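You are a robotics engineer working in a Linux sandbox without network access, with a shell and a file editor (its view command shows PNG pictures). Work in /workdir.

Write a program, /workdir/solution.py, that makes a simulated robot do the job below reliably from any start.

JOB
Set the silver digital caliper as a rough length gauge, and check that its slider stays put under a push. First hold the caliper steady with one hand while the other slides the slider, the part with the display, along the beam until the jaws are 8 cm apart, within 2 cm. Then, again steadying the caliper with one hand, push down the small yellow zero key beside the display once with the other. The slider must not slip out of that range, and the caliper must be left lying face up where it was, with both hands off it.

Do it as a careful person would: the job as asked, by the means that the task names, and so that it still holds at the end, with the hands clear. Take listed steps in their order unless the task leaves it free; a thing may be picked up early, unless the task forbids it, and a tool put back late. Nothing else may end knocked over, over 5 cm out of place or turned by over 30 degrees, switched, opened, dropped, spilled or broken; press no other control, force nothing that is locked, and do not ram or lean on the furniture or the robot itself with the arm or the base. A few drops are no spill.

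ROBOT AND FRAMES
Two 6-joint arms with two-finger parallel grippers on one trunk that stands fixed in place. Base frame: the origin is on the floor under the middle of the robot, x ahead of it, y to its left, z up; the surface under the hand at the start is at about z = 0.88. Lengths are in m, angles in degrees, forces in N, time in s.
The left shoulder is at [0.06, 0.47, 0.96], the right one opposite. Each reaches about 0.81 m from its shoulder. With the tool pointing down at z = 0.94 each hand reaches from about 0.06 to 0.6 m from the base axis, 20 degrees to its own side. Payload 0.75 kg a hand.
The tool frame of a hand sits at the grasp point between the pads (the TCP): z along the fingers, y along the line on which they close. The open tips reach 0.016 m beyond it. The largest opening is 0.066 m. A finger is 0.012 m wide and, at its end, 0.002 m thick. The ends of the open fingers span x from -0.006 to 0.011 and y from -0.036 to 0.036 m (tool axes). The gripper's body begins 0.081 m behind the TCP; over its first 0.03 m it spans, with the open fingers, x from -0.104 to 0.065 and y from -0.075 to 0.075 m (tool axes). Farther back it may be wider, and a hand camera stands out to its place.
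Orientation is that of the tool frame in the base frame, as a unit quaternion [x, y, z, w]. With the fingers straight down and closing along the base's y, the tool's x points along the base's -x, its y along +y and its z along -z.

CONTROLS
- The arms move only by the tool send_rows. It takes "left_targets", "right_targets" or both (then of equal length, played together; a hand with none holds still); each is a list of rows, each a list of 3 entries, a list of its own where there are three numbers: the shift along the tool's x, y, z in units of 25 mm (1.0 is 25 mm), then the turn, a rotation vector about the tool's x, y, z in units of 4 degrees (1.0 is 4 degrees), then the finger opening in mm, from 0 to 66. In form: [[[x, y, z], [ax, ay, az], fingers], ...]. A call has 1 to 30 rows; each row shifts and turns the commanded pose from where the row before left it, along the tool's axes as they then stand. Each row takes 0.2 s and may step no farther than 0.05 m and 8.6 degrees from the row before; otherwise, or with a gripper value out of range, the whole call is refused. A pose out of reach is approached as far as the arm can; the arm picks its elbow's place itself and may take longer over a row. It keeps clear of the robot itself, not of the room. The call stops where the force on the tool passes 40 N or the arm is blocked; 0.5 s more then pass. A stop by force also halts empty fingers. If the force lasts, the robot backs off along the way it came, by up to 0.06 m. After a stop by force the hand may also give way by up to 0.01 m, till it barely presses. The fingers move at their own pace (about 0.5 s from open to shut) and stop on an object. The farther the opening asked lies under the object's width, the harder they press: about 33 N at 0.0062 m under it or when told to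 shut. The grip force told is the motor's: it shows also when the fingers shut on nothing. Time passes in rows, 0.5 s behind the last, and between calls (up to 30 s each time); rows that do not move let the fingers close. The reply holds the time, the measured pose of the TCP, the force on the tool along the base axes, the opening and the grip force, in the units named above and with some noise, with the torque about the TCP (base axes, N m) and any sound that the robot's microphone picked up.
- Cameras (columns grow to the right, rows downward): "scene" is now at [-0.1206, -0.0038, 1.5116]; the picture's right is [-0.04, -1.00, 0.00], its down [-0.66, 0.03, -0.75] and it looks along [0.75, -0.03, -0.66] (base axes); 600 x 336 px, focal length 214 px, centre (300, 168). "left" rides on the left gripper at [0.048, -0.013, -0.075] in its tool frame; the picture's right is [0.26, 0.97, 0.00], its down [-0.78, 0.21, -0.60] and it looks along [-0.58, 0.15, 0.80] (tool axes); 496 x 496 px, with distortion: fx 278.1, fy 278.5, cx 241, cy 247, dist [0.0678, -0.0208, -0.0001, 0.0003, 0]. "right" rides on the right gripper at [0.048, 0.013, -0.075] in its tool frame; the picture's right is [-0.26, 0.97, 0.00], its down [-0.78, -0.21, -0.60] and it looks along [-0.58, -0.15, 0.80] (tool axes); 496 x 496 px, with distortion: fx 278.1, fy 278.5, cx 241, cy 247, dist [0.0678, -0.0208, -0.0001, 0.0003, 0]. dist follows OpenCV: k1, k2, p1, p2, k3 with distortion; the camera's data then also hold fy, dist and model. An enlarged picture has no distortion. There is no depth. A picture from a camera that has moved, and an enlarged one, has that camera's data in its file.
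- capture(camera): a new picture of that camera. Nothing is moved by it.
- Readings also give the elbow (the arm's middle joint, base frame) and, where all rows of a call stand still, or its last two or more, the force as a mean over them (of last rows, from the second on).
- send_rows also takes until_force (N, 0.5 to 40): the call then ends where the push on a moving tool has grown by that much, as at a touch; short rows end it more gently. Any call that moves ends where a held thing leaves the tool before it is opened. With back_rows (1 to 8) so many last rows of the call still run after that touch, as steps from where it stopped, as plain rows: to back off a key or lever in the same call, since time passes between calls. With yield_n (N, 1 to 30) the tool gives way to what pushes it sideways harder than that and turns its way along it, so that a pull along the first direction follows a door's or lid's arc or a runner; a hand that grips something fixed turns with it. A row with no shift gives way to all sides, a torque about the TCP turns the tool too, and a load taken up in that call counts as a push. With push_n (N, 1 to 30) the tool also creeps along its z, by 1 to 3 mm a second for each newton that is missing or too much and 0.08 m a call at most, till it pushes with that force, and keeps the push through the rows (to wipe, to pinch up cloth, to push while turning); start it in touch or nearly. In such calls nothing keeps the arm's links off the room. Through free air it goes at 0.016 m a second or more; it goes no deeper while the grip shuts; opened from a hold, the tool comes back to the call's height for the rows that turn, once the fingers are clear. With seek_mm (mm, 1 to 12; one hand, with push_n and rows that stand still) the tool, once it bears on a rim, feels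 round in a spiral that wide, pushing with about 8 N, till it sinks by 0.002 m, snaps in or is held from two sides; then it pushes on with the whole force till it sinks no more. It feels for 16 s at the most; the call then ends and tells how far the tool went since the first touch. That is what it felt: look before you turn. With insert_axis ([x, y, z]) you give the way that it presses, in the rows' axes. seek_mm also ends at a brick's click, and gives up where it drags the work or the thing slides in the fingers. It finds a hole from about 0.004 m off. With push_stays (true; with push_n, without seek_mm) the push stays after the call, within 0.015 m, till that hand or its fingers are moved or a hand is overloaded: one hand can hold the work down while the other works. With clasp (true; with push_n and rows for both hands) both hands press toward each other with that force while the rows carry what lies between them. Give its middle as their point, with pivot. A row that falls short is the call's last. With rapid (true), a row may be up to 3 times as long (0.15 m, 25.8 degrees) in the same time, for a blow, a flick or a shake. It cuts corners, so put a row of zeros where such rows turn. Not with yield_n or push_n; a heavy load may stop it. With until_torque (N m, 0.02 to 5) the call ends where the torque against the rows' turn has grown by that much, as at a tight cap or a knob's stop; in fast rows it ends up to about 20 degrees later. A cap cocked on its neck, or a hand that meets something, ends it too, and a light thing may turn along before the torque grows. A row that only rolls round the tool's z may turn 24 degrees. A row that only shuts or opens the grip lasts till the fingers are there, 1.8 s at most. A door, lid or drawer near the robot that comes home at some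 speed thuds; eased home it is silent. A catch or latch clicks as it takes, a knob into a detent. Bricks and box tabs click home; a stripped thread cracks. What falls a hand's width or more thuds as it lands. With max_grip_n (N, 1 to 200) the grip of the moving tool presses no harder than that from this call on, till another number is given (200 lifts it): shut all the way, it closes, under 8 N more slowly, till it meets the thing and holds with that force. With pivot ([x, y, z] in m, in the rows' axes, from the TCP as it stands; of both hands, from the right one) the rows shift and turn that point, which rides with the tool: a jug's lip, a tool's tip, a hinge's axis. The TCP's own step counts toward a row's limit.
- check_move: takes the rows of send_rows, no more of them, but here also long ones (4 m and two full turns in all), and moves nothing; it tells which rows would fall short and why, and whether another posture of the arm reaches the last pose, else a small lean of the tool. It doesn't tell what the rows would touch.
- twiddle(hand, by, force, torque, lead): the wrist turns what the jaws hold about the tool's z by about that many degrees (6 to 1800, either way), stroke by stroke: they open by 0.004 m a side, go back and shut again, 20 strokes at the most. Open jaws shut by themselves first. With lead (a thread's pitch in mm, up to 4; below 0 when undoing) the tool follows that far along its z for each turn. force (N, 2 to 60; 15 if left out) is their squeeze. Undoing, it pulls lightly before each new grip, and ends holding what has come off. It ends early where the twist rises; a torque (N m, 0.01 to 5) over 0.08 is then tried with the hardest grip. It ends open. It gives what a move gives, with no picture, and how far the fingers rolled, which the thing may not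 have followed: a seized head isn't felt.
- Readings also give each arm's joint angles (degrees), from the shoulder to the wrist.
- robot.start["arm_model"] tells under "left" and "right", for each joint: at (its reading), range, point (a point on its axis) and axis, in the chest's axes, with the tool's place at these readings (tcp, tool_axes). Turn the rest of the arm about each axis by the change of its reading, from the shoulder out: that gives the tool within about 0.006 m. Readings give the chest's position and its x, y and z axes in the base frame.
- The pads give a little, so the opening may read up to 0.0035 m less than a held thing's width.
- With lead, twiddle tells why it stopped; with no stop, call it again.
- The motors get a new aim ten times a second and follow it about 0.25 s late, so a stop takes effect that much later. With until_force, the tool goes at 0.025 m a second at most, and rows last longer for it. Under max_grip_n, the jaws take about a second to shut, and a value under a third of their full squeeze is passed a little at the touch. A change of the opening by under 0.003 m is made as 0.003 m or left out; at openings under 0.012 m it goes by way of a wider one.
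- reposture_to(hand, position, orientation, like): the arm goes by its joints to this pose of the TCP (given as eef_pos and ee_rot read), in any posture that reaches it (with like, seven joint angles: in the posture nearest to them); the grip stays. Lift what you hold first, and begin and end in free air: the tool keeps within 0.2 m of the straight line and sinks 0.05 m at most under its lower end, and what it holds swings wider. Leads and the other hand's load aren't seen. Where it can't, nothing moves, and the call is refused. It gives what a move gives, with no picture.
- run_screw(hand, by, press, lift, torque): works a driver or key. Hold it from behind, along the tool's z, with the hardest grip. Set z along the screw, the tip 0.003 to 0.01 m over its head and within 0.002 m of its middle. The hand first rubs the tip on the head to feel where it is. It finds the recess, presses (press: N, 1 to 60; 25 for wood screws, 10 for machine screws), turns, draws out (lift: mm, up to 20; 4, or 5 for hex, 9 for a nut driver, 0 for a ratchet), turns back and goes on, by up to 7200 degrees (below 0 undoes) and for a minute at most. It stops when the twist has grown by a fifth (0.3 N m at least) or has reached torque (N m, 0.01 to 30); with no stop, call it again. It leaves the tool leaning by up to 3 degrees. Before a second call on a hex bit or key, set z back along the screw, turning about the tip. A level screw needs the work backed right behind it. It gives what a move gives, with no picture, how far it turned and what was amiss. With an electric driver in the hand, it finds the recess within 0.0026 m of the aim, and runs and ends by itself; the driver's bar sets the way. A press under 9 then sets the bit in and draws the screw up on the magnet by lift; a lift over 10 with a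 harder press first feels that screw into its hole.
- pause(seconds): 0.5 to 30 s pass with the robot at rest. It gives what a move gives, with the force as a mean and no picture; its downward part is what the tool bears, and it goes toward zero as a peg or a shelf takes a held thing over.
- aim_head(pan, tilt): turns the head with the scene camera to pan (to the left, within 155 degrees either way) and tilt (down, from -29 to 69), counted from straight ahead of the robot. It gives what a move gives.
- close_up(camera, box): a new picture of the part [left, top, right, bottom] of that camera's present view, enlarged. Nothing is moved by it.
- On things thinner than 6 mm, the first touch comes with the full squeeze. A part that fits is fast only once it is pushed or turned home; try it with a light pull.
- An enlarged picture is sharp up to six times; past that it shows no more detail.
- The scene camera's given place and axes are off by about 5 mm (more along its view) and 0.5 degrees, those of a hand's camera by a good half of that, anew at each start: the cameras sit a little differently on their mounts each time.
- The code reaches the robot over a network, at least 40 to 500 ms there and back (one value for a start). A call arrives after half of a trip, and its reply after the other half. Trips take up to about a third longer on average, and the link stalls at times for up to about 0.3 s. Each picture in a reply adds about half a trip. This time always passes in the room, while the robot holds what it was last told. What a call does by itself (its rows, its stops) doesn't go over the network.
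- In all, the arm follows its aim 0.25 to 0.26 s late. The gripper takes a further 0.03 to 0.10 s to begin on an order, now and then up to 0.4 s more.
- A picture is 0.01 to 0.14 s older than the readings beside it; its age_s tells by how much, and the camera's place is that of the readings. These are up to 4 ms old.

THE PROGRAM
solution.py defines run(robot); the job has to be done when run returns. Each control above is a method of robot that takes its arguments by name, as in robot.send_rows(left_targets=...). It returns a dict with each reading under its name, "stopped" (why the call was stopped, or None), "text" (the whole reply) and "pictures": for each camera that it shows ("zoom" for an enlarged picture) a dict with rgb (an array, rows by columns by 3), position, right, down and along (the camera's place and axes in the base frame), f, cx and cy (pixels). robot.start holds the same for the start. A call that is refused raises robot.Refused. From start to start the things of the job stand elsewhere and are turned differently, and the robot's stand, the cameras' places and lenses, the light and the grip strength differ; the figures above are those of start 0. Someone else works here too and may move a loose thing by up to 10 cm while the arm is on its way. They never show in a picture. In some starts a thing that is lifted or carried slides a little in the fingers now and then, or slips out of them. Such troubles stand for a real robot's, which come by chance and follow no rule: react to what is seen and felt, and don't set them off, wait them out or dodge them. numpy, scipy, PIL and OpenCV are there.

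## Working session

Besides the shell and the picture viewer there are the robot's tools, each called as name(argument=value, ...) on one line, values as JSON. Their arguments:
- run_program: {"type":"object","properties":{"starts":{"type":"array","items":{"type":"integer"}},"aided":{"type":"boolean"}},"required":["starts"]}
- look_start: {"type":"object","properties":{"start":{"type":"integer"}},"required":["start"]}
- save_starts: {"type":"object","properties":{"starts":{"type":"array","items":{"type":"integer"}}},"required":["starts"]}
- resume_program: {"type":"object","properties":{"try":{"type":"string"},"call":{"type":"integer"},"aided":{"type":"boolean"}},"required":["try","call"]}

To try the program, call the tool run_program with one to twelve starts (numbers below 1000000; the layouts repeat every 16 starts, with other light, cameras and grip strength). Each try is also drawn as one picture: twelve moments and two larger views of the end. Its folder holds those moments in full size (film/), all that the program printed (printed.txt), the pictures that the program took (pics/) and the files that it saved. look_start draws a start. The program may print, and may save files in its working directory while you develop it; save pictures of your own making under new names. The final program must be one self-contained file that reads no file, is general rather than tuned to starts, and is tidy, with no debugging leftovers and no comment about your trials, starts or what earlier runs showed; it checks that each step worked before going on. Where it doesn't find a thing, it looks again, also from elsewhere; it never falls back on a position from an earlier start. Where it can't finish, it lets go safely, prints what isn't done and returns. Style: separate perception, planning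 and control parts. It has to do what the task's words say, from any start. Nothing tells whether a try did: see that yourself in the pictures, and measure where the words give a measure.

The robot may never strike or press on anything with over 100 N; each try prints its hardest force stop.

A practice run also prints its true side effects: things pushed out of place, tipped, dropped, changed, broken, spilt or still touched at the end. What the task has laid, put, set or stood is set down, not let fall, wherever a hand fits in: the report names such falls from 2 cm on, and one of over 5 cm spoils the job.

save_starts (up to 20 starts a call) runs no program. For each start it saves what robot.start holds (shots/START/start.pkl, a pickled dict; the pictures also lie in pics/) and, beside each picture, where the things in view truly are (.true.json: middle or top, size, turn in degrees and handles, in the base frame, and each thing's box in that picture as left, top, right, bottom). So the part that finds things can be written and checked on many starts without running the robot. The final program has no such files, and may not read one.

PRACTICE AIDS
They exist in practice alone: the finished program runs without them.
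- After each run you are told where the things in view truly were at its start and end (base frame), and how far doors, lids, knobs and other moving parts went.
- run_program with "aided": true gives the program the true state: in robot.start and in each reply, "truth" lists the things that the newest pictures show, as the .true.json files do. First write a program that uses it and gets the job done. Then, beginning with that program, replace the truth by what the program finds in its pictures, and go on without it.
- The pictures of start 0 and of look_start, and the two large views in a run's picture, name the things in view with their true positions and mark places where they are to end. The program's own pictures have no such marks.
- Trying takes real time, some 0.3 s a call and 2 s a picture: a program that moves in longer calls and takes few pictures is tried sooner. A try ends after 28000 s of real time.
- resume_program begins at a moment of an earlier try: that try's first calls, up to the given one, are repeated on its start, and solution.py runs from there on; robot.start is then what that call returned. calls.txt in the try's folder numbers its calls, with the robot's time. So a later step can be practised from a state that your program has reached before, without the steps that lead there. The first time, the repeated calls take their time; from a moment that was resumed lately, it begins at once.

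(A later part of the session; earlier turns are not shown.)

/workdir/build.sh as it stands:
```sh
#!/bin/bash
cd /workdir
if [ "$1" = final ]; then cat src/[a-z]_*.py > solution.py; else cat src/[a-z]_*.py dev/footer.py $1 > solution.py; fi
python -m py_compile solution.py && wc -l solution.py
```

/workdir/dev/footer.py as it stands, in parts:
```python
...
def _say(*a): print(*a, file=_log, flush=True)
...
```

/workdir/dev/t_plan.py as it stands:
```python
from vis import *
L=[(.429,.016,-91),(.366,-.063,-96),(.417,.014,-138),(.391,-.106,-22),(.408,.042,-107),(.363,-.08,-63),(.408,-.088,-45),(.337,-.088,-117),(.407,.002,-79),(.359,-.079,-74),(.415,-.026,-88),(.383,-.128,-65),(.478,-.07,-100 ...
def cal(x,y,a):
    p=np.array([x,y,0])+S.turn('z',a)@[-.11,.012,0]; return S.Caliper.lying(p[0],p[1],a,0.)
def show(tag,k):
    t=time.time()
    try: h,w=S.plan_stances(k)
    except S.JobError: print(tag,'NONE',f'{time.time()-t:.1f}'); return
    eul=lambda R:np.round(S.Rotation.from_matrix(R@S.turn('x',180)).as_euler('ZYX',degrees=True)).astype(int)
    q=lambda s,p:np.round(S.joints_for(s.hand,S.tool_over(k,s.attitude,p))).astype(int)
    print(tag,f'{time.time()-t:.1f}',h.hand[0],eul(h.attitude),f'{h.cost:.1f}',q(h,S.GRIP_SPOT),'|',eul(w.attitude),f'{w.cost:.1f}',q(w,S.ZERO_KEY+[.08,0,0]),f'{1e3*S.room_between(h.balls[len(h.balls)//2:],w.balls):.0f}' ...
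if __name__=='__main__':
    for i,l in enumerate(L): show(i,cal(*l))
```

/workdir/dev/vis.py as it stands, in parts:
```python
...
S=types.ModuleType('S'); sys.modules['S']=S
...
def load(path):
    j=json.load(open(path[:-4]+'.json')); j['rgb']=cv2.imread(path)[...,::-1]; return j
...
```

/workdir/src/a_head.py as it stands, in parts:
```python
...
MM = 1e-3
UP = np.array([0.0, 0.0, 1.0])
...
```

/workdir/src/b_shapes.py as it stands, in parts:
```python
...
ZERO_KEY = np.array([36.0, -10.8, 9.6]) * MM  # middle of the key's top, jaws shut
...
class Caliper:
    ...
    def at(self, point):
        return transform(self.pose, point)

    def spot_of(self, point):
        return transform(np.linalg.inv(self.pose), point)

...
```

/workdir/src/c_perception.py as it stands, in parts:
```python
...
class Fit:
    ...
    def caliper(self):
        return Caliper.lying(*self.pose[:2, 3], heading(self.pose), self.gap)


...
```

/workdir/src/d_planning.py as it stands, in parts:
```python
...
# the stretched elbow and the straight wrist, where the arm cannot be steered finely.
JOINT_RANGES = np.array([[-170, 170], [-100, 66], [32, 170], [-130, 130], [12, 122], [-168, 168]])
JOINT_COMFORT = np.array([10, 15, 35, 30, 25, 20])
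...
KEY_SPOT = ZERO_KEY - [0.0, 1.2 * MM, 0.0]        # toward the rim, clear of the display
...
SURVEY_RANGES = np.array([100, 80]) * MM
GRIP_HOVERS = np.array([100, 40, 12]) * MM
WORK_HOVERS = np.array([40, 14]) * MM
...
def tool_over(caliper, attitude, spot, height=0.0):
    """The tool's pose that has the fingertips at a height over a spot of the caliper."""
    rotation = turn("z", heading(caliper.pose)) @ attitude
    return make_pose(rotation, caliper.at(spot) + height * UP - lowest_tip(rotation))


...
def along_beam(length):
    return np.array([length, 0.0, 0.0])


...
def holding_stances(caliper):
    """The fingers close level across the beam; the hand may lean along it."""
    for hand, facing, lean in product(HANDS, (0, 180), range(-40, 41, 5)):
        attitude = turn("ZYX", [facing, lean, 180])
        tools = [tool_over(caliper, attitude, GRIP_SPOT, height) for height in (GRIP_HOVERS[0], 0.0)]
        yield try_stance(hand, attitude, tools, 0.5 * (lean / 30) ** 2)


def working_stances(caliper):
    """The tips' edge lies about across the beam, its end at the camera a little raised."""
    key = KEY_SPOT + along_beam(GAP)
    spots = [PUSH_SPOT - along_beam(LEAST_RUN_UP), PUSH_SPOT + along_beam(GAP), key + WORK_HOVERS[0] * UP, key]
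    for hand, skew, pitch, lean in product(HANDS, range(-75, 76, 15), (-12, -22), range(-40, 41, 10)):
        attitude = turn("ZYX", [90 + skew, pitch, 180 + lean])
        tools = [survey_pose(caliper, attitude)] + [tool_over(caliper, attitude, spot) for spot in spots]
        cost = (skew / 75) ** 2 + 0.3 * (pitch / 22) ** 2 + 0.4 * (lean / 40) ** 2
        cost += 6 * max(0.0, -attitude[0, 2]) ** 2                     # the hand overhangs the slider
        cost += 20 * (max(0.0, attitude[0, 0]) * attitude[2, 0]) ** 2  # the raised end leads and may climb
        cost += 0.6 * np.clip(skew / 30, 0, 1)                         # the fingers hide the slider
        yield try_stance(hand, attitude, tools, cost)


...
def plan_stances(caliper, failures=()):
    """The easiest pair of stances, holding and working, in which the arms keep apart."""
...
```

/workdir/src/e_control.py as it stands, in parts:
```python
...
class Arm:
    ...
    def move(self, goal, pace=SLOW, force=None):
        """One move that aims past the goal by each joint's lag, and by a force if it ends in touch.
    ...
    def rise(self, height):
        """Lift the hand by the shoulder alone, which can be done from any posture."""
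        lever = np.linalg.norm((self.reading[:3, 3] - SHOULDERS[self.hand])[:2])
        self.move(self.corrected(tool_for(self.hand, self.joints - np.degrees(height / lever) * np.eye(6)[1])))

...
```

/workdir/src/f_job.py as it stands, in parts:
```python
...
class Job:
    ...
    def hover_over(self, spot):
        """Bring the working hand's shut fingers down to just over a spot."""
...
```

```bash
cd /workdir/dev && cat > t_plan3.py <<'E'
from t_plan import *
import inspect
from multiprocessing import Pool
src=open('/workdir/src/d_planning.py').read()
def test(var):
    s=src
    for a,b in var: 
        assert a in s,a
        s=s.replace(a,b)
    exec(s,S.__dict__)
    rng=np.random.default_rng(1); bad=[0,0,0]; C=[]
    for n in range(240):
        x,y,a=L[n%16]; r=.1*np.sqrt(rng.random()); b=rng.random()*6.28
        x+=r*np.cos(b);y+=r*np.sin(b);a+=rng.uniform(-15,15)
        k=cal(x,y,a)
        if min(k.at([0,-.048,0])[0],k.at([.232,0,0])[0])<.2: continue
        try: h,w=S.plan_stances(k); C.append(h.cost+w.cost)
        except S.JobError: bad[0 if not any(s and s.hand=='right' for s in S.holding_stances(k)) else 1 if not any(s and s.hand=='left' for s in S.working_stances(k)) else 2]+=1
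    return var,bad,len(C)
A=('[100, 40, 12]','[70, 35, 12]'); B=('[218.0,','[196.0,'); Cc=('range(-40, 41, 10)','range(-60, 61, 10)'); D=('(-12, -22)','(-12, -22, -35)'); E=('range(-40, 41, 5)','range(-55, 56, 5)'); F=('[32, 170]','[24, 170]')
with Pool(4) as p:
    for r in p.map(test,[[],[A],[B],[Cc],[D],[E],[F],[A,B,Cc,D],[A,Cc,F]],1): print(r)
E
nproc; time python t_plan3.py
```

```text
2
([], [8, 15, 2], 201)
([('[100, 40, 12]', '[70, 35, 12]')], [5, 15, 3], 203)
([('[218.0,', '[196.0,')], [9, 15, 4], 198)
([('range(-40, 41, 10)', 'range(-60, 61, 10)')], [8, 4, 13], 201)
([('(-12, -22)', '(-12, -22, -35)')], [8, 10, 6], 202)
([('range(-40, 41, 5)', 'range(-55, 56, 5)')], [4, 15, 5], 202)
([('[32, 170]', '[24, 170]')], [5, 12, 4], 205)
([('[100, 40, 12]', '[70, 35, 12]'), ('[218.0,', '[196.0,'), ('range(-40, 41, 10)', 'range(-60, 61, 10)'), ('(-12, -22)', '(-12, -22, -35)')], [5, 4, 14], 203)
([('[100, 40, 12]', '[70, 35, 12]'), ('range(-40, 41, 10)', 'range(-60, 61, 10)'), ('[32, 170]', '[24, 170]')], [3, 2, 13], 208)
real	6m22.275s
user	12m33.358s
sys	0m0.205s
```

run_program(starts=[34,36,38], aided=true)

```text
start 34: the program ran to its end; ended at 132 s after 74 calls; force stops 0; side effects: none; picture: runs/020_start34/film.png
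truly, at the start (base frame, m): digital caliper middle [0.417, 0.014, 0.884], turned -138.0 degrees; caliper slider middle [0.481, 0.058, 0.889], slid to -0.0 (shut 0.0, open 0.15); steel block middle [0.595, 0.26, 0.89], turned -90.0 degrees; aluminium block middle [0.59, 0.345, 0.895], turned -90.0 degrees; short clamp bolt middle [0.642, -0.184, 0.891], turned 77.0 degrees; flange nut middle [0.639, -0.2, 0.89], turned 77.0 degrees
truly, at the end (base frame, m): digital caliper middle [0.415, 0.017, 0.885], turned -138.0 degrees; caliper slider middle [0.421, 0.008, 0.888], slid to 0.0783 (shut 0.0, open 0.15); caliper zero key middle [0.413, 0.013, 0.896], slid to -0.0 (shut 0.0, open 0.001); aluminium block middle [0.59, 0.345, 0.895], turned -90.0 degrees; caliper power key middle [0.428, 0.026, 0.896], slid to -0.0 (shut 0.0, open 0.001); steel block middle [0.595, 0.26, 0.89], turned -90.0 degrees; caliper lock screw middle [0.441, -0.002, 0.885], turned to 0.0 degrees (shut 0.0, open 180.0); vise knob middle [0.62, 0.46, 0.913], turned to -0.0 degrees (shut 0.0, open 360.0)
truly, parts that move: caliper slider slides from 0 (shut) to 150 (open) mm: -0 at the start, -0 to 78.3 on the way, 78.3 at the end; vise knob turns from 0 (shut) to 360 (open) degrees: -0 at the start, -0 to -0 on the way, -0 at the end; caliper zero key slides from 0 (shut) to 1 (open) mm: -0 at the start, -0 to 1 on the way, -0 at the end; caliper power key slides from 0 (shut) to 1 (open) mm: -0 at the start, -0 to -0 on the way, -0 at the end; caliper lock screw turns from 0 (shut) to 180 (open) degrees: 0 at the start, 0 to 0 on the way, 0 at the end; short bolt's clamp plate slides from 0 (shut) to 66 (open) mm: 11 at the start, 11 to 11 on the way, 11 at the end; pink grinding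 wheel turns from 0 (shut) to 360 (open) degrees: -0 at the start, -0 to -0 on the way, -0 at the end; grinder switch turns from -12 (shut) to 12 (open) degrees: -12 at the start, -12 to -12 on the way, -12 at the end
Letting go, because the caliper has been moved.
Done: the zero key is pressed and the jaws stay 78 mm apart.

start 36: the program ran to its end; ended at 154 s after 76 calls; force stops 0; side effects: none; picture: runs/020_start36/film.png
truly, at the start (base frame, m): digital caliper middle [0.408, 0.042, 0.884], turned -107.0 degrees; caliper slider middle [0.44, 0.113, 0.889], slid to -0.0 (shut 0.0, open 0.15); front handwheel grip middle [0.604, -0.558, 0.934], turned to 0.0 degrees (shut 0.0, open 360.0); steel block middle [0.595, 0.26, 0.89], turned -90.0 degrees; aluminium block middle [0.59, 0.345, 0.895], turned -90.0 degrees; front handwheel middle [0.647, -0.589, 0.946], turned to -0.1 degrees (shut 0.0, open 360.0)
truly, at the end (base frame, m): digital caliper middle [0.416, 0.04, 0.885], turned -109.0 degrees; caliper slider middle [0.424, 0.032, 0.888], slid to 0.0826 (shut 0.0, open 0.15); caliper zero key middle [0.414, 0.032, 0.896], slid to -0.0 (shut 0.0, open 0.001); caliper power key middle [0.421, 0.051, 0.896], slid to -0.0 (shut 0.0, open 0.001); aluminium block middle [0.59, 0.345, 0.895], turned -90.0 degrees; steel block middle [0.595, 0.26, 0.89], turned -90.0 degrees; caliper lock screw middle [0.446, 0.033, 0.885], turned to 0.0 degrees (shut 0.0, open 180.0); vise knob middle [0.62, 0.46, 0.913], turned to -0.0 degrees (shut 0.0, open 360.0)
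truly, parts that move: caliper slider slides from 0 (shut) to 150 (open) mm: -0 at the start, -0 to 82.6 on the way, 82.6 at the end; front handwheel grip turns from 0 (shut) to 360 (open) degrees: 0 at the start, 0 to 0 on the way, 0 at the end; front handwheel turns from 0 (shut) to 360 (open) degrees: -0.1 at the start, -0.1 to -0.1 on the way, -0.1 at the end; vise knob turns from 0 (shut) to 360 (open) degrees: -0 at the start, -0 to -0 on the way, -0 at the end; caliper zero key slides from 0 (shut) to 1 (open) mm: -0 at the start, -0 to 1 on the way, -0 at the end; caliper power key slides from 0 (shut) to 1 (open) mm: -0 at the start, -0 to -0 on the way, -0 at the end; short bolt's clamp plate slides from 0 (shut) to 66 (open) mm: 11 at the start, 11 to 11 on the way, 11 at the end; pink grinding wheel turns from 0 (shut) to 360 (open) degrees: -0 at the start, -0 to -0 on the way, -0 at the end
Letting go, because the caliper has been moved.
Done: the zero key is pressed and the jaws stay 83 mm apart.

start 38: the program ran to its end; ended at 154 s after 74 calls; force stops 0; side effects: none; picture: runs/020_start38/film.png
truly, at the start (base frame, m): digital caliper middle [0.408, -0.088, 0.884], turned -45.0 degrees; caliper slider middle [0.361, -0.026, 0.889], slid to -0.0 (shut 0.0, open 0.15); caliper zero key middle [0.356, -0.035, 0.896], slid to -0.0 (shut 0.0, open 0.001); caliper power key middle [0.342, -0.021, 0.897], slid to -0.0 (shut 0.0, open 0.001); caliper lock screw middle [0.369, -0.006, 0.886], turned to 0.0 degrees (shut 0.0, open 180.0); steel block middle [0.595, 0.16, 0.89], turned -90.0 degrees; short clamp bolt middle [0.642, -0.284, 0.891], turned 77.0 degrees; aluminium block middle [0.59, 0.245, 0.895], turned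 -90.0 degrees; flange nut middle [0.639, -0.3, 0.89], turned 77.0 degrees; short bolt's clamp plate middle [0.66, -0.268, 0.892], slid to 0.011 (shut 0.0, open 0.066)
truly, at the end (base frame, m): digital caliper middle [0.41, -0.088, 0.885], turned -45.0 degrees; caliper slider middle [0.419, -0.082, 0.888], slid to 0.0784 (shut 0.0, open 0.15); caliper zero key middle [0.414, -0.091, 0.896], slid to -0.0 (shut 0.0, open 0.001); caliper power key middle [0.4, -0.076, 0.896], slid to -0.0 (shut 0.0, open 0.001); caliper lock screw middle [0.428, -0.062, 0.885], turned to 0.0 degrees (shut 0.0, open 180.0); aluminium block middle [0.59, 0.245, 0.895], turned -90.0 degrees; vise knob middle [0.62, 0.36, 0.913], turned to -0.0 degrees (shut 0.0, open 360.0); steel block middle [0.595, 0.16, 0.89], turned -90.0 degrees; flange nut middle [0.639, -0.3, 0.89], turned 77.0 degrees; short clamp bolt middle [0.642, -0.284, 0.891], turned 77.0 degrees
truly, parts that move: caliper slider slides from 0 (shut) to 150 (open) mm: -0 at the start, -0 to 78.4 on the way, 78.4 at the end; caliper zero key slides from 0 (shut) to 1 (open) mm: -0 at the start, -0 to 1 on the way, -0 at the end; caliper power key slides from 0 (shut) to 1 (open) mm: -0 at the start, -0 to -0 on the way, -0 at the end; caliper lock screw turns from 0 (shut) to 180 (open) degrees: 0 at the start, 0 to 0 on the way, 0 at the end; short bolt's clamp plate slides from 0 (shut) to 66 (open) mm: 11 at the start, 11 to 11 on the way, 11 at the end; vise knob turns from 0 (shut) to 360 (open) degrees: -0 at the start, -0 to -0 on the way, -0 at the end; vise jaw slides from -40 (shut) to 44 (open) mm: -0 at the start, -0 to -0 on the way, -0 at the end; grinder switch turns from -12 (shut) to 12 (open) degrees: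 -12 at the start, -12 to -12 on the way, -12 at the end
Letting go, because the caliper has been moved.
Done: the zero key is pressed and the jaws stay 78 mm apart.
```

```bash
cd /workdir && python dev/sum.py 020; grep -h "head" runs/020*/dev.log | cut -c1-140
```

```text
MOVED (belief) 0.05630950579985909 96.07499312209566 11.399830680379534
  MOVED 48 digital caliper ([0.417, 0.014, 0.884], -138.0) [0.415, 0.016, 0.885] -138.0
## 020_start34 PLAN right [ 0. 25. -0.] 0.3 [ 75. -22. -30.] 0.8 | PLAN right [ 0. 25. -0.] 0.3 [ 90. -22. -30.] 1.4 find take let_ find take meas push meas pres meas let_ find
   press err [-0.5 -0.8 -0.1]
   push -1/-0/0.7 -2/0/0.8 -2/-0/0.8 -2/-0/0.9 -2/-0/1.1 -2/-1/1.0 -2/-1/1.0
   worst 0.11 LOOK02 head b18/98 h4/76 s25/214 t0/45 st [ 0.1 -0.1 -0.9  3.5 -2.   1.3 -0.8] gap -3.1 at [449.6  52.3 890.7]
   maxF 28 heard ['click'] stopped []
MOVED (belief) 0.09993734088106973 172.80326181530992 -9.374680645097978
  MOVED 45 digital caliper ([0.408, 0.042, 0.884], -107.0) [0.411, 0.041, 0.885] -107.0
  MOVED 51 digital caliper ([0.411, 0.041, 0.885], -107.0) [0.415, 0.04, 0.886] -109.0
## 020_start36 PLAN right [ 0. 25. -0.] 0.4 [ 45. -12. -30.] 1.1 | PLAN right [180. -30.  -0.] 0.6 [ 90. -22.  -0.] 0.3 find take let_ find take meas push meas pres meas let_ find
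   press err [-0.4 -0.6  0.7]
   push -5/-0/0.6 -5/-0/0.5 -4/-0/0.4 -4/-0/0.4 -4/-1/0.4 -4/-1/0.4 -5/-0/1.1
   worst 0.09 LOOK02 head b1/140 h8/76 s30/209 t0/0 st [ 0.3 -0.1 -0.8  3.7 -0.7  1.3 -0.4] gap -1.4 at [352.7  45.  890.8] 
   maxF 23 heard ['click'] stopped []
MOVED (belief) 0.038464558981144134 222.44795991841065 -15.68669086678526
  MOVED 40 digital caliper ([0.408, -0.088, 0.884], -45.0) [0.411, -0.091, 0.884] -45.0
  MOVED 64 digital caliper ([0.411, -0.091, 0.884], -45.0) [0.41, -0.088, 0.885] -45.0
## 020_start38 PLAN right [180. -15.  -0.] 0.1 [ 75. -12. -30.] 1.4 | PLAN right [180.   0.  -0.] 1.9 [ 75. -12. -30.] 1.2 find take let_ find take meas push meas pres meas let_ find
   press err [-1.6 -0.1 -0.1]
   push -3/-2/-0.5 -3/-2/-0.5 -3/-2/-0.5 -3/-1/-0.7 -2/-1/-1.1 -2/-1/-1.4 -2/-1/-1.9
   worst 0.19 LOOK02 head b2/192 h41/115 s59/267 t13/47 st [ 0.   0.5  0.8  1.4  1.   0.1 -0.7] gap -2.7 at [388.2 -93.1 886
   maxF 32 heard ['click, click'] stopped []
  LOOK01 head b172/172 h80/80 s203/205 t45/45 st [-0.5 -0.4 -0.   0.   0.   0.2  0.1] gap 0.3 at [422.6  17.1 886.4] yaw -138.0 slider=-0.0 
  LOOK02 head b18/98 h4/76 s25/214 t0/45 st [ 0.1 -0.1 -0.9  3.5 -2.   1.3 -0.8] gap -3.1 at [449.6  52.3 890.7] yaw -128.8 slider=-0.0 zero
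  LOOK03 head b172/172 h80/80 s203/205 t45/45 st [-0.5 -0.4 -0.   0.   0.   0.2  0.1] gap 0.3 at [422.6  17.1 886.4] yaw -138.0 slider=-0.0 
  LOOK04 head b172/172 h80/80 s203/205 t45/45 st [-0.5 -0.4 -0.   0.   0.   0.2  0. ] gap 0.3 at [422.6  17.1 886.3] yaw -138.0 slider=-0.0 
  LOOK06 head b66/66 h80/80 s203/205 t0/0 st [-0.5 -0.5 -0.  -0.  -0.   0.3 -0. ] gap 0.3 at [422.4  17.1 886.5] yaw -138.0 slider=-0.0 zero
  LOOK08 head b80/80 h80/80 s203/205 t0/0 st [-0.5 -0.4 -0.  -0.  -0.   0.3 -0.1] gap 0.3 at [422.4  17.1 886.5] yaw -138.0 slider=-0.0 zero
  LOOK11 head b89/89 h80/80 s202/205 t0/0 st [-0.4 -0.4 -0.5 -0.1  0.1  0.2 -0.1] gap 0.3 at [421.9  18.3 886.3] yaw -139.2 slider=0.0 zero=
  LOOK27 head b154/154 h133/133 s256/257 t44/44 st [-1.7  0.9 -0.7  0.4  0.1 -0.6  0.2] gap 78.2 at [422.4  19.5 885.2] yaw -137.6 slider=78
  LOOK01 head b233/233 h101/101 s266/270 t46/46 st [-0.7 -0.3  0.3  0.4  0.1 -0.8  0. ] gap 0.1 at [412.5  38.  882.1] yaw -107.2 slider=-0.
  LOOK02 head b1/140 h8/76 s30/209 t0/0 st [ 0.3 -0.1 -0.8  3.7 -0.7  1.3 -0.4] gap -1.4 at [352.7  45.  890.8] yaw -118.7 slider=-0.0
  LOOK03 head b233/233 h101/101 s267/270 t46/46 st [-0.7 -0.3  0.3  0.4  0.1 -0.8  0. ] gap 0.1 at [412.5  38.  882.1] yaw -107.2 slider=-0.
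  LOOK04 head b235/235 h102/102 s271/272 t47/47 st [-0.7 -0.4 -0.  -0.  -0.  -0.9  0. ] gap 0.1 at [412.5  38.  881.8] yaw -107.2 slider=-0.
  LOOK06 head b211/211 h102/102 s271/272 t21/21 st [-0.7 -0.4 -0.  -0.  -0.  -0.8 -0. ] gap 0.1 at [412.3  38.  882. ] yaw -107.2 slider=-0.
  LOOK08 head b171/171 h102/102 s273/274 t0/0 st [-0.4 -0.2  0.1 -0.3 -0.1 -0.1 -0.1] gap -0.3 at [409.3  36.9 885.1] yaw -107.0 slider=-0.0
  LOOK11 head b169/169 h102/102 s273/274 t0/0 st [-0.6 -0.2  0.5 -0.2 -0.1 -0.1 -0.1] gap -0.3 at [410.6  36.4 885.1] yaw -105.9 slider=0.0 
  LOOK27 head b219/219 h160/160 s322/324 t46/46 st [-2.3  0.5 -1.   0.5  0.2 -1.5  0. ] gap 82.5 at [421.3  35.9 881.6] yaw -108.5 slider=82
  LOOK01 head b152/152 h107/107 s236/236 t43/43 st [ 0.6 -0.1 -0.2 -0.2  0.   0.4  0.1] gap 0.3 at [403.6 -79.9 887. ] yaw -44.5 slider=-0.0
  LOOK02 head b2/192 h41/115 s59/267 t13/47 st [ 0.   0.5  0.8  1.4  1.   0.1 -0.7] gap -2.7 at [388.2 -93.1 886.1] yaw -58.3 slider=-0.0 ze
  LOOK03 head b152/152 h107/107 s236/236 t43/43 st [ 0.5 -0.  -0.2 -0.2  0.   0.4  0.1] gap 0.3 at [403.6 -79.9 887. ] yaw -44.5 slider=-0.0
  LOOK04 head b150/150 h105/105 s233/233 t42/42 st [ 0.6 -0.   0.  -0.   0.   0.4  0. ] gap 0.3 at [403.5 -79.9 887.1] yaw -44.5 slider=-0.0
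  LOOK06 head b149/149 h105/105 s233/233 t23/23 st [ 0.6 -0.1 -0.  -0.   0.   0.4  0. ] gap 0.3 at [403.5 -79.9 887.1] yaw -44.5 slider=-0.0
  LOOK08 head b130/130 h105/105 s233/233 t0/0 st [ 0.2 -0.2 -0.1 -0.  -0.   0.6 -0. ] gap 0.2 at [403.2 -80.2 887.8] yaw -44.7 slider=-0.0 z
  LOOK11 head b124/124 h105/105 s233/233 t0/0 st [ 0.2 -0.1 -0.1 -0.  -0.   0.6 -0. ] gap 0.2 at [403.1 -80.2 887.9] yaw -44.8 slider=-0.0 z
  LOOK27 head b161/161 h170/170 s274/274 t43/43 st [-0.7 -1.3 -0.5 -0.1 -0.   0.6  0.4] gap 78.4 at [403.8 -80.3 890. ] yaw -45.2 slider=78.
```

```bash
cd /workdir && sed -n '/== press_key/,/== let_go/p' runs/020_start38/dev.log | cut -c1-210; cat dev/x_press.py; python - <<'E'
import pickle,numpy as np
np.set_printoptions(suppress=True,precision=2,linewidth=200)
c=pickle.load(open('runs/020_start38/calls.pkl','rb'))
for i,(n,k,r) in enumerate(c):
    if r.get('heard'):
        print(i+1,r['text'][:1500]); 
        for row in k['left_targets']: print(np.array(row[0])*25,np.array(row[1])*4,row[2])
        print(c[i-2][2].get('left_joint angles'),r['left_joint angles'])
E
```

```text
== press_key
110s c57 l tip [109.6 -12.8  48.4] err [-0.5 -0.8 -1.2] 0.1 F [-27.2   7.4  -5.2] w 65.8  
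  LOOK24 hand b56/56 h0/0 s337/356 t0/0 st [-0.4 -0.3 -0.1  0.  -1.4  0.5  0.2] gap 75.7 tip [106.4  -9.9  46.8] was [109.6 -12.8  48.4] slider=77.2 zero=-0.0 power=-0.0 lock=0.0
115s c60 l tip [111.  -13.7  21.2] err [-0.  -1.6 -2.3] 0.3 F [ 5.1 -1.3  6.9] w 0.0  
  LOOK25 hand b105/105 h0/0 s193/269 t0/0 st [ 0.1 -0.7  0.1  1.4 -0.7  0.6  1.2] gap 76.3 tip [110.1 -14.   20.8] was [111.  -13.7  21.2] slider=77.3 zero=-0.0 power=-0.0 lock=0.0
  TEXT heard: click, click
119s c62 l tip [110.6 -12.1   8.4] err [-1.6 -0.1 -0.1] 0.6 F [ 9.4 -4.4 15.9] w 0.0 push 6.0 
122s c63 l tip [110.7 -12.1  43.1] err [-0.7  0.7 -5.7] 0.7 F [25.7 -8.5 -0.1] w 0.0  
== measure_gap
  MOVED 64 digital caliper ([0.411, -0.091, 0.884], -45.0) [0.41, -0.088, 0.885] -45.0
126s c64 l tip [-13.4 -19.1  72.8] err [ 0.1 -0.   3.5] 0.4 F [18.8 -6.4  0.3] w 0.0  
  LOOK26 hand b128/128 h190/195 s267/273 t0/0 st [ 0.5  0.2  0.2 -0.9  1.5 -0.8  0.1] gap 76.8 tip [ -8.9 -20.5  76. ] was [-13.9 -19.   73.2] slider=78.3 zero=-0.0 lock=0.0 power=-0.0
== let_go

def press_key(self):
    arm, attitude = self.worker, self.working.attitude
    def over_key(height, du=0, dv=0):
        return tool_over(self.caliper, attitude, KEY_SPOT + along_beam(self.caliper.gap) + [du*MM, dv*MM, 0], height)
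    arm.move(over_key(KEY_HOVERS[0])); self.hand_look(arm); arm.set_fingers(0.0)
    n = lambda: (arm.reply.get('heard') or '').count('click')
    res = {}
    for rep in range(8):
      for pace, F in ((1.5, 6), (3, 6), (5, 6)):
        arm.move(over_key(14*MM))
        if rep % 3 == 0 and pace == 1.5: self.hand_look(arm)
        arm.move(over_key(-1*MM), pace*MM, -F*UP); a = n()
        arm.move(over_key(28*MM)); res[pace] = res.get(pace, '') + str(a) + '+' * n()
    print(res)
Job.press_key = press_key
62 time: 119.4
left_eef_pos: [0.4079, -0.0794, 0.9094]
left_ee_rot: [0.937, 0.195, 0.173, 0.234]
left_contact_force: [4.0, -10.2, 15.5]
left_mean force: [3.58, -9.03, 14.61]
left_torque: [0.29, 0.17, 0.06]
left_width: 0.0
left_grip_force: 24.1
left_joint angles: [60.9, 43.7, 0.0, 57.9, -14.6, 47.0, -88.7]
left_elbow: [0.182, 0.2511, 1.136]
right_eef_pos: [0.4988, -0.1618, 0.9]
right_ee_rot: [0.396, 0.918, -0.009, 0.015]
right_contact_force: [1.9, 0.0, -2.0]
right_mean force: [1.98, 0.6, -1.49]
right_torque: [0.0, 0.1, -0.05]
right_width: 0.0154
right_grip_force: 33.3
right_joint angles: [35.8, 40.6, 0.0, 58.9, -2.0, 80.6, 82.8]
right_elbow: [0.2549, -0.3291, 1.149]
left joints allow a turn about the tool's z of: [80.0, -260.0]
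chest position: [-0.0002, 0.0003, 0.96]
chest axes: [[1.0, 0.0, 0.0002], [0.0, 1.0, -0.0001], [-0.0002, 0.0001, 1.0]]
head pan, tilt: [0.1, 50.0]
heard: click, click
[ 2.22 -1.    1.42] [ 0.08  0.01 -0.17] 0.0
[-0.45 -1.81  2.21] [ 0.21  0.02 -0.01] 0.0
[-0.45 -1.81  2.2 ] [ 0.21  0.02 -0.01] 0.0
[-0.45 -1.81  2.2 ] [ 0.21  0.02 -0.01] 0.0
[-0.45 -1.81  2.2 ] [ 0.21  0.02 -0.01] 0.0
[-0.45 -1.81  2.2 ] [ 0.21  0.02 -0.01] 0.0
[-0.45 -1.82  2.19] [ 0.21  0.02 -0.01] 0.0
[-0.46 -1.82  2.19] [ 0.21  0.01 -0.01] 0.0
[-0.46 -1.82  2.19] [ 0.21  0.01 -0.01] 0.0
[-0.46 -1.82  2.18] [ 0.21  0.01 -0.01] 0.0
[-0. -0.  0.] [ 0. -0.  0.] 0.0
[-0. -0.  0.] [ 0. -0.  0.] 0.0
[60.9, 43.1, 0.0, 56.7, -13.6, 48.5, -90.0] [60.9, 43.7, 0.0, 57.9, -14.6, 47.0, -88.7]
```

```bash
cd /workdir && grep -H "{" runs/0*/printed.txt | cut -c1-260 | head -30; grep -h "push 6" runs/01[5-9]*/dev.log runs/020*/dev.log | cut -c1-120
```

```text
runs/002_start0/printed.txt:{'digital caliper': {'name': 'digital caliper', 'centre': [0.429, 0.016, 0.884], 'size': [0.244, 0.072, 0.003], 'yaw': -91.0, 'tilt': 1, 'foot_top_z': [0.88, 0.888]}, 'caliper slider': {'name': 'caliper slider', 'centre': [0.441, 0.
runs/003_start0/printed.txt:2.50 times; it has an f, cx and cy of its own {'zoom': {'position': array([0.3928, 0.07  , 1.058 ]), 'right': array([-0.2225,  0.9718,  0.0773]), 'down': array([0.9245, 0.1852, 0.333 ]), 'along': array([ 0.3094,  0.1455, -0.9398]), 
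runs/003_start0/printed.txt:[{'name': 'digital caliper', 'centre': [0.429, 0.016, 0.884], 'size': [0.244, 0.072, 0.003], 'yaw': -91.0, 'tilt': 1, 'foot_top_z': [0.88, 0.888]}, {'name': 'caliper slider', 'centre': [0.441, 0.093, 0.889], 'handles': [[0.442, 0.07
runs/007_start12/printed.txt:{'stopped': None, 'text': 'every row is in reach', 'every row is in reach': '', 'truth': [{'name': 'digital caliper', 'centre': [0.478, -0.07, 0.884], 'size': [0.244, 0.072, 0.003], 'yaw': -100.0, 'tilt': 1, 'foot_top_z': [0.88, 0.
runs/012_start11/printed.txt:{1.5: '11111111', 3: '11111111', 5: '11111111'}
runs/012_start13/printed.txt:{1.5: '11111111', 3: '11111111', 5: '11111111'}
runs/012_start15/printed.txt:{1.5: '11111111', 3: '11111111', 5: '11111111'}
runs/012_start3/printed.txt:{1.5: '11000000', 3: '11000000', 5: '11000000'}
78s c54 l tip [106.5 -10.8   7.5] err [-2.5  0.6 -1. ] 0.5 F [-13.8  12.6   7.4] w 0.0 push 6.0 
390s c204 l tip [114.1 -13.3   7.5] err [-0.4 -1.7 -1. ] 0.4 F [-6.3 -3.6 11.1] w 0.0 push 6.0 
126s c70 l tip [110.2 -11.    7.6] err [-2.3  0.5 -0.9] 0.6 F [-21.3   6.7   6.7] w 0.0 push 6.0 
105s c72 l tip [111.6 -12.3   8.5] err [-0.5 -0.7 -0.1] 0.2 F [-1.  -4.1 11.1] w 0.0 push 6.0 
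90s c55 l tip [120.5 -13.9   7.4] err [ 0.9 -2.3 -1.2] 0.5 F [ 4.9  4.  14.9] w 0.0 push 6.0 
104s c55 l tip [114.4 -11.3   9.3] err [-0.4  0.2  0.8] 0.3 F [ 0.1  1.5 11.1] w 0.0 push 6.0 
108s c55 l tip [115.6 -12.7   9.1] err [-1.  -1.2  0.5] 0.3 F [-4.4 -8.4  8.1] w 0.0 push 6.0 
81s c53 l tip [114.6 -13.1   8.6] err [-0.8 -1.1  0.1] 0.5 F [-5.3 -2.6 11.2] w 0.0 push 6.0 
82s c53 l tip [114.5 -13.2   8.5] err [-0.9 -1.1 -0.1] 0.7 F [-2.2 -1.2 11.6] w 0.0 push 6.0 
93s c53 l tip [114.2 -11.4   8.5] err [-2.4  0.6 -0. ] 0.8 F [ 5.3  2.2 15. ] w 0.0 push 6.0 
92s c53 l tip [112.7 -10.3   9. ] err [-0.9  1.6  0.4] 0.5 F [10.1  0.5 15.7] w 0.0 push 6.0 
94s c53 l tip [113.7 -12.6   7.5] err [-2.2 -0.5 -1. ] 0.7 F [ 0.1  0.9 13.6] w 0.0 push 6.0 
95s c54 l tip [113.9 -13.8   8.4] err [-1.3 -1.8 -0.2] 0.4 F [-2.1 -2.1 10.8] w 0.0 push 6.0 
104s c54 l tip [121.7 -13.6   8.4] err [-0.7 -1.6 -0.2] 0.4 F [-4.5  5.9 13.9] w 0.0 push 6.0 
91s c53 l tip [114.9 -11.9   9. ] err [-0.5  0.1  0.5] 0.5 F [ 2.2  3.  14.5] w 0.0 push 6.0 
90s c53 l tip [112.7 -11.9   8.9] err [-2.   0.1  0.4] 0.6 F [-10.   -7.2   9.5] w 0.0 push 6.0 
137s c72 l tip [116.3 -12.3   8.9] err [-0.9 -0.3  0.3] 0.4 F [ 2.3  3.6 16.7] w 0.0 push 6.0 
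117s c71 l tip [113.9 -15.1   7.3] err [-1.4 -3.1 -1.3] 0.2 F [ 5.6 -3.4 13.4] w 0.0 push 6.0 
135s c69 l tip [107.5 -11.5   8.4] err [-2.   0.5 -0.2] 0.1 F [ 6.5 -4.5 13.4] w 0.0 push 6.0 
141s c74 l tip [113.9 -12.5   9. ] err [-1.7 -0.4  0.5] 0.6 F [ 4.8  6.7 16.1] w 0.0 push 6.0 
102s c62 l tip [112.5 -12.9   8.5] err [-0.5 -0.8 -0.1] 0.3 F [-0.6 -2.1 10.2] w 0.0 push 6.0 
116s c63 l tip [118.1 -12.6   9.3] err [-0.4 -0.6  0.7] 0.4 F [ 4.9  6.5 14.6] w 0.0 push 6.0 
119s c62 l tip [110.6 -12.1   8.4] err [-1.6 -0.1 -0.1] 0.6 F [ 9.4 -4.4 15.9] w 0.0 push 6.0 
```

```bash
cd /workdir && cat > dev/x_press.py <<'E'

def press_key(self):
    arm, attitude = self.worker, self.working.attitude
    rng = np.random.default_rng(0)
    res = {}
    for rep in range(14):
        self.hover_over(KEY_SPOT + along_beam(self.caliper.gap))
        for pace, F in rng.permutation([(1.5, 6), (3, 6), (6, 6), (3, 10), (6, 10), (3, 3.5)]):
            key = KEY_SPOT + along_beam(self.caliper.gap) + np.r_[rng.uniform(-1, 1, 2), 0] * MM
            arm.move(tool_over(self.caliper, attitude, key, rng.uniform(11, 16) * MM))
            n = self.body.clicks
            arm.move(tool_over(self.caliper, attitude, key, -1 * MM), pace * MM, -F * UP)
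            a = self.body.clicks - n
            tip = (self.caliper.spot_of(arm.tip) - ZERO_KEY - along_beam(self.caliper.gap)) * 1e3
            arm.rise(WORK_HOVERS[0])
            b = self.body.clicks - n - a
            _say("PRESS", pace, F, a, b, tip)
            res[float(pace), float(F)] = res.get((pace, F), "") + str(a) + "+" * b
    print(sorted(res.items()))
    self.key_pressed = True
Job.press_key = press_key
E
./build.sh dev/x_press.py
```

```text
1199 solution.py
```

run_program(starts=[38,36,27], aided=true)

```text
start 38: the program ran to its end; ended at 1032 s after 395 calls; force stops 0; side effects: none; picture: runs/021_start38/film.png
truly, at the start (base frame, m): digital caliper middle [0.408, -0.088, 0.884], turned -45.0 degrees; caliper slider middle [0.361, -0.026, 0.889], slid to -0.0 (shut 0.0, open 0.15); caliper zero key middle [0.356, -0.035, 0.896], slid to -0.0 (shut 0.0, open 0.001); caliper power key middle [0.342, -0.021, 0.897], slid to -0.0 (shut 0.0, open 0.001); caliper lock screw middle [0.369, -0.006, 0.886], turned to 0.0 degrees (shut 0.0, open 180.0); steel block middle [0.595, 0.16, 0.89], turned -90.0 degrees; short clamp bolt middle [0.642, -0.284, 0.891], turned 77.0 degrees; aluminium block middle [0.59, 0.245, 0.895], turned -90.0 degrees; flange nut middle [0.639, -0.3, 0.89], turned 77.0 degrees; short bolt's clamp plate middle [0.66, -0.268, 0.892], slid to 0.011 (shut 0.0, open 0.066)
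truly, at the end (base frame, m): digital caliper middle [0.41, -0.089, 0.885], turned -44.0 degrees; caliper slider middle [0.423, -0.087, 0.888], slid to 0.0849 (shut 0.0, open 0.15); caliper zero key middle [0.419, -0.095, 0.896], slid to -0.0 (shut 0.0, open 0.001); caliper power key middle [0.405, -0.081, 0.896], slid to -0.0 (shut 0.0, open 0.001); caliper lock screw middle [0.432, -0.066, 0.885], turned to 0.0 degrees (shut 0.0, open 180.0); aluminium block middle [0.59, 0.245, 0.895], turned -90.0 degrees; vise knob middle [0.62, 0.36, 0.913], turned to -0.0 degrees (shut 0.0, open 360.0); steel block middle [0.595, 0.16, 0.89], turned -90.0 degrees; flange nut middle [0.639, -0.3, 0.89], turned 77.0 degrees; short clamp bolt middle [0.642, -0.284, 0.891], turned 77.0 degrees
truly, parts that move: caliper slider slides from 0 (shut) to 150 (open) mm: -0 at the start, -0 to 84.9 on the way, 84.9 at the end; caliper zero key slides from 0 (shut) to 1 (open) mm: -0 at the start, -0 to 1 on the way, -0 at the end; caliper power key slides from 0 (shut) to 1 (open) mm: -0 at the start, -0 to -0 on the way, -0 at the end; caliper lock screw turns from 0 (shut) to 180 (open) degrees: 0 at the start, 0 to 0 on the way, 0 at the end; short bolt's clamp plate slides from 0 (shut) to 66 (open) mm: 11 at the start, 11 to 11 on the way, 11 at the end; vise knob turns from 0 (shut) to 360 (open) degrees: -0 at the start, -0 to -0 on the way, -0 at the end; vise jaw slides from -40 (shut) to 44 (open) mm: -0 at the start, -0 to -0 on the way, -0 at the end; grinder switch turns from -12 (shut) to 12 (open) degrees: -12 at the start, -12 to -12 on the way, -12 at the end
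[((1.5, 6.0), '11111111121112'), ((3.0, 3.5), '11121111211111'), ((3.0, 6.0), '11111111112113'), ((3.0, 10.0), '1111111+1111111'), ((6.0, 6.0), '1111+1111111111'), ((6.0, 10.0), '11111211112011')]
Done: the zero key is pressed and the jaws stay 85 mm apart.

start 36: the program ran to its end; ended at 952 s after 397 calls; force stops 0; side effects: none; picture: runs/021_start36/film.png
truly, at the start (base frame, m): digital caliper middle [0.408, 0.042, 0.884], turned -107.0 degrees; caliper slider middle [0.44, 0.113, 0.889], slid to -0.0 (shut 0.0, open 0.15); front handwheel grip middle [0.604, -0.558, 0.934], turned to 0.0 degrees (shut 0.0, open 360.0); steel block middle [0.595, 0.26, 0.89], turned -90.0 degrees; aluminium block middle [0.59, 0.345, 0.895], turned -90.0 degrees; front handwheel middle [0.647, -0.589, 0.946], turned to -0.1 degrees (shut 0.0, open 360.0)
truly, at the end (base frame, m): digital caliper middle [0.411, 0.043, 0.885], turned -108.0 degrees; caliper slider middle [0.419, 0.033, 0.888], slid to 0.0835 (shut 0.0, open 0.15); caliper zero key middle [0.409, 0.034, 0.896], slid to -0.0 (shut 0.0, open 0.001); caliper power key middle [0.416, 0.053, 0.896], slid to -0.0 (shut 0.0, open 0.001); aluminium block middle [0.59, 0.345, 0.895], turned -90.0 degrees; steel block middle [0.595, 0.26, 0.89], turned -90.0 degrees; caliper lock screw middle [0.441, 0.035, 0.885], turned to 0.0 degrees (shut 0.0, open 180.0); vise knob middle [0.62, 0.46, 0.913], turned to -0.0 degrees (shut 0.0, open 360.0)
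truly, parts that move: caliper slider slides from 0 (shut) to 150 (open) mm: -0 at the start, -0 to 83.5 on the way, 83.5 at the end; front handwheel grip turns from 0 (shut) to 360 (open) degrees: 0 at the start, 0 to 0 on the way, 0 at the end; front handwheel turns from 0 (shut) to 360 (open) degrees: -0.1 at the start, -0.1 to -0.1 on the way, -0.1 at the end; vise knob turns from 0 (shut) to 360 (open) degrees: -0 at the start, -0 to -0 on the way, -0 at the end; caliper zero key slides from 0 (shut) to 1 (open) mm: -0 at the start, -0 to 1 on the way, -0 at the end; caliper power key slides from 0 (shut) to 1 (open) mm: -0 at the start, -0 to -0 on the way, -0 at the end; short bolt's clamp plate slides from 0 (shut) to 66 (open) mm: 11 at the start, 11 to 11 on the way, 11 at the end; pink grinding wheel turns from 0 (shut) to 360 (open) degrees: -0 at the start, -0 to -0 on the way, -0 at the end
[((1.5, 6.0), '1+++11111+11111111'), ((3.0, 3.5), '11111111111111'), ((3.0, 6.0), '111111111+11111'), ((3.0, 10.0), '12+++111111211111'), ((6.0, 6.0), '11+211111111111'), ((6.0, 10.0), '11+11+1111111111')]
Done: the zero key is pressed and the jaws stay 83 mm apart.

start 27: the program ran to its end; ended at 1002 s after 395 calls; force stops 0; side effects: none; picture: runs/021_start27/film.png
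truly, at the start (base frame, m): digital caliper middle [0.383, -0.128, 0.884], turned -65.0 degrees; caliper slider middle [0.36, -0.054, 0.889], slid to -0.0 (shut 0.0, open 0.15); caliper zero key middle [0.353, -0.06, 0.896], slid to -0.0 (shut 0.0, open 0.001); caliper power key middle [0.344, -0.042, 0.897], slid to -0.0 (shut 0.0, open 0.001); caliper lock screw middle [0.375, -0.038, 0.886], turned to 0.0 degrees (shut 0.0, open 180.0); steel block middle [0.595, 0.16, 0.89], turned -90.0 degrees; aluminium block middle [0.59, 0.245, 0.895], turned -90.0 degrees
truly, at the end (base frame, m): digital caliper middle [0.385, -0.127, 0.885], turned -66.0 degrees; caliper slider middle [0.397, -0.128, 0.888], slid to 0.0835 (shut 0.0, open 0.15); caliper zero key middle [0.39, -0.135, 0.896], slid to -0.0 (shut 0.0, open 0.001); caliper power key middle [0.382, -0.117, 0.896], slid to -0.0 (shut 0.0, open 0.001); caliper lock screw middle [0.413, -0.113, 0.885], turned to 0.0 degrees (shut 0.0, open 180.0); aluminium block middle [0.59, 0.245, 0.895], turned -90.0 degrees; vise knob middle [0.62, 0.36, 0.913], turned to -0.0 degrees (shut 0.0, open 360.0); steel block middle [0.595, 0.16, 0.89], turned -90.0 degrees; flange nut middle [0.639, -0.3, 0.89], turned 77.0 degrees; short clamp bolt middle [0.642, -0.284, 0.891], turned 77.0 degrees
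truly, parts that move: caliper slider slides from 0 (shut) to 150 (open) mm: -0 at the start, -0 to 83.5 on the way, 83.5 at the end; caliper zero key slides from 0 (shut) to 1 (open) mm: -0 at the start, -0 to 1 on the way, -0 at the end; caliper power key slides from 0 (shut) to 1 (open) mm: -0 at the start, -0 to -0 on the way, -0 at the end; caliper lock screw turns from 0 (shut) to 180 (open) degrees: 0 at the start, 0 to 0 on the way, 0 at the end; vise knob turns from 0 (shut) to 360 (open) degrees: -0 at the start, -0 to -0 on the way, -0 at the end; vise jaw slides from -40 (shut) to 44 (open) mm: -0 at the start, -0 to -0 on the way, -0 at the end; short bolt's clamp plate slides from 0 (shut) to 66 (open) mm: 11 at the start, 11 to 11 on the way, 11 at the end; grinder switch turns from -12 (shut) to 12 (open) degrees: -12 at the start, -12 to -12 on the way, -12 at the end
[((1.5, 6.0), '11111111111111'), ((3.0, 3.5), '11111111211111'), ((3.0, 6.0), '111121111+11111'), ((3.0, 10.0), '111+11111+111+112'), ((6.0, 6.0), '11211111111+11+1'), ((6.0, 10.0), '1+1111111111111')]
Done: the zero key is pressed and the jaws stay 83 mm apart.
```

```bash
cd /workdir && cat > dev/p_press.py <<'E'
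import re,sys,glob,numpy as np,cv2
ims=[]
for d in sorted(glob.glob(f'runs/{sys.argv[1]}*')):
    L=open(d+'/dev.log').read().splitlines()
    print(d,[l for l in L if l.startswith('PLAN')])
    R=[]
    for l in L:
        if l.startswith('PRESS'):
            v=[float(x) for x in re.findall(r'-?\d+\.?\d*',l)]; R.append(v)
            if v[2]!=1 or v[3]: print('  ',l)
    R=np.array(R); print('  mean',R[:,-3:].mean(0).round(1),'sd',R[:,-3:].std(0).round(1))
    im=np.full((400,400,3),255,'u1')
    P=lambda u,v:(int(200+u*30),int(200-v*30))
    cv2.rectangle(im,P(-4,-1.75),P(4,1.75),(0,200,255),1)
    for v in R: cv2.circle(im,P(v[-3],v[-2]),4,(0,160,0) if (v[2],v[3])==(1,0) else (0,0,0) if v[2]==0 else (0,0,255) if v[2]>1 else (255,0,0),-1)
    ims.append(im)
cv2.imwrite('m1.png',np.hstack(ims))
E
python dev/p_press.py 021; grep -c "" runs/012_start3/dev.log; sed -n '/== press_key/,$p' runs/021_start36/dev.log | grep -v TEXT | sed -n '1,34p' | cut -c1-130
```

```text
runs/021_start27 ['PLAN right [180. -10.  -0.] 0.1 [ 75. -22. -30.] 2.3']
   PRESS 6.0 10.0 1 1 [-3.  -0.6 -0.9]
   PRESS 3.0 10.0 1 1 [-0.1 -2.3 -1.6]
   PRESS 6.0 6.0 2 0 [ 1.6 -1.7 -1.3]
   PRESS 3.0 6.0 2 0 [ 0.5 -0.9 -1. ]
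   PRESS 3.0 10.0 1 1 [-2.1 -0.5 -0.5]
   PRESS 3.0 3.5 2 0 [ 0.9 -1.4 -0.3]
   PRESS 3.0 6.0 1 1 [-0.8  0.3 -0. ]
   PRESS 3.0 10.0 1 1 [-1.8 -2.8 -1.6]
   PRESS 6.0 6.0 1 1 [-2.3 -2.2 -1.3]
   PRESS 6.0 6.0 1 1 [-1.5  0.6 -0.6]
   PRESS 3.0 10.0 2 0 [-1.2  1.5 -0.6]
  mean [-0.6 -0.8 -0.8] sd [1.1 1.3 0.5]
runs/021_start36 ['PLAN right [180. -30.  -0.] 0.6 [ 90. -22.  -0.] 0.3']
   PRESS 1.5 6.0 1 3 [-0.3 -1.5 -0.7]
   PRESS 6.0 10.0 1 1 [-0.1 -3.2 -1. ]
   PRESS 6.0 6.0 1 1 [-0.9 -3.  -0.9]
   PRESS 3.0 10.0 2 3 [-1.6 -4.  -1.6]
   PRESS 6.0 6.0 2 0 [-0.5 -3.  -0.9]
   PRESS 6.0 10.0 1 1 [-1.1 -2.4 -0.7]
   PRESS 1.5 6.0 1 1 [ 0.4 -1.1 -0.3]
   PRESS 3.0 10.0 2 0 [-0.9 -2.9 -0.8]
   PRESS 3.0 6.0 1 1 [ 2.1 -1.7 -0.1]
  mean [-0.3 -2.1 -0.5] sd [1.1 1.1 0.5]
runs/021_start38 ['PLAN right [180.   0.  -0.] 1.9 [ 75. -12. -30.] 1.2']
   PRESS 3.0 3.5 2 0 [-0.1 -0.9 -1.1]
   PRESS 6.0 6.0 1 1 [ 1.  -1.2 -1.6]
   PRESS 6.0 10.0 2 0 [-3.  -0.6 -1.3]
   PRESS 3.0 10.0 1 1 [-1.8 -1.6 -1.7]
   PRESS 3.0 3.5 2 0 [ 0.1 -0.7 -0.5]
   PRESS 1.5 6.0 2 0 [-0.3 -1.1 -1.1]
   PRESS 3.0 6.0 2 0 [-2.  -0.4 -1.2]
   PRESS 6.0 10.0 2 0 [-2.5  0.4 -1.4]
   PRESS 6.0 10.0 0 0 [-5.6  0.3 -1.8]
   PRESS 3.0 6.0 3 0 [ 0.5 -1.4 -1.4]
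   PRESS 1.5 6.0 2 0 [-0.  -1.1 -1.2]
  mean [-0.8 -0.8 -1.2] sd [1.2 0.9 0.3]
135
```

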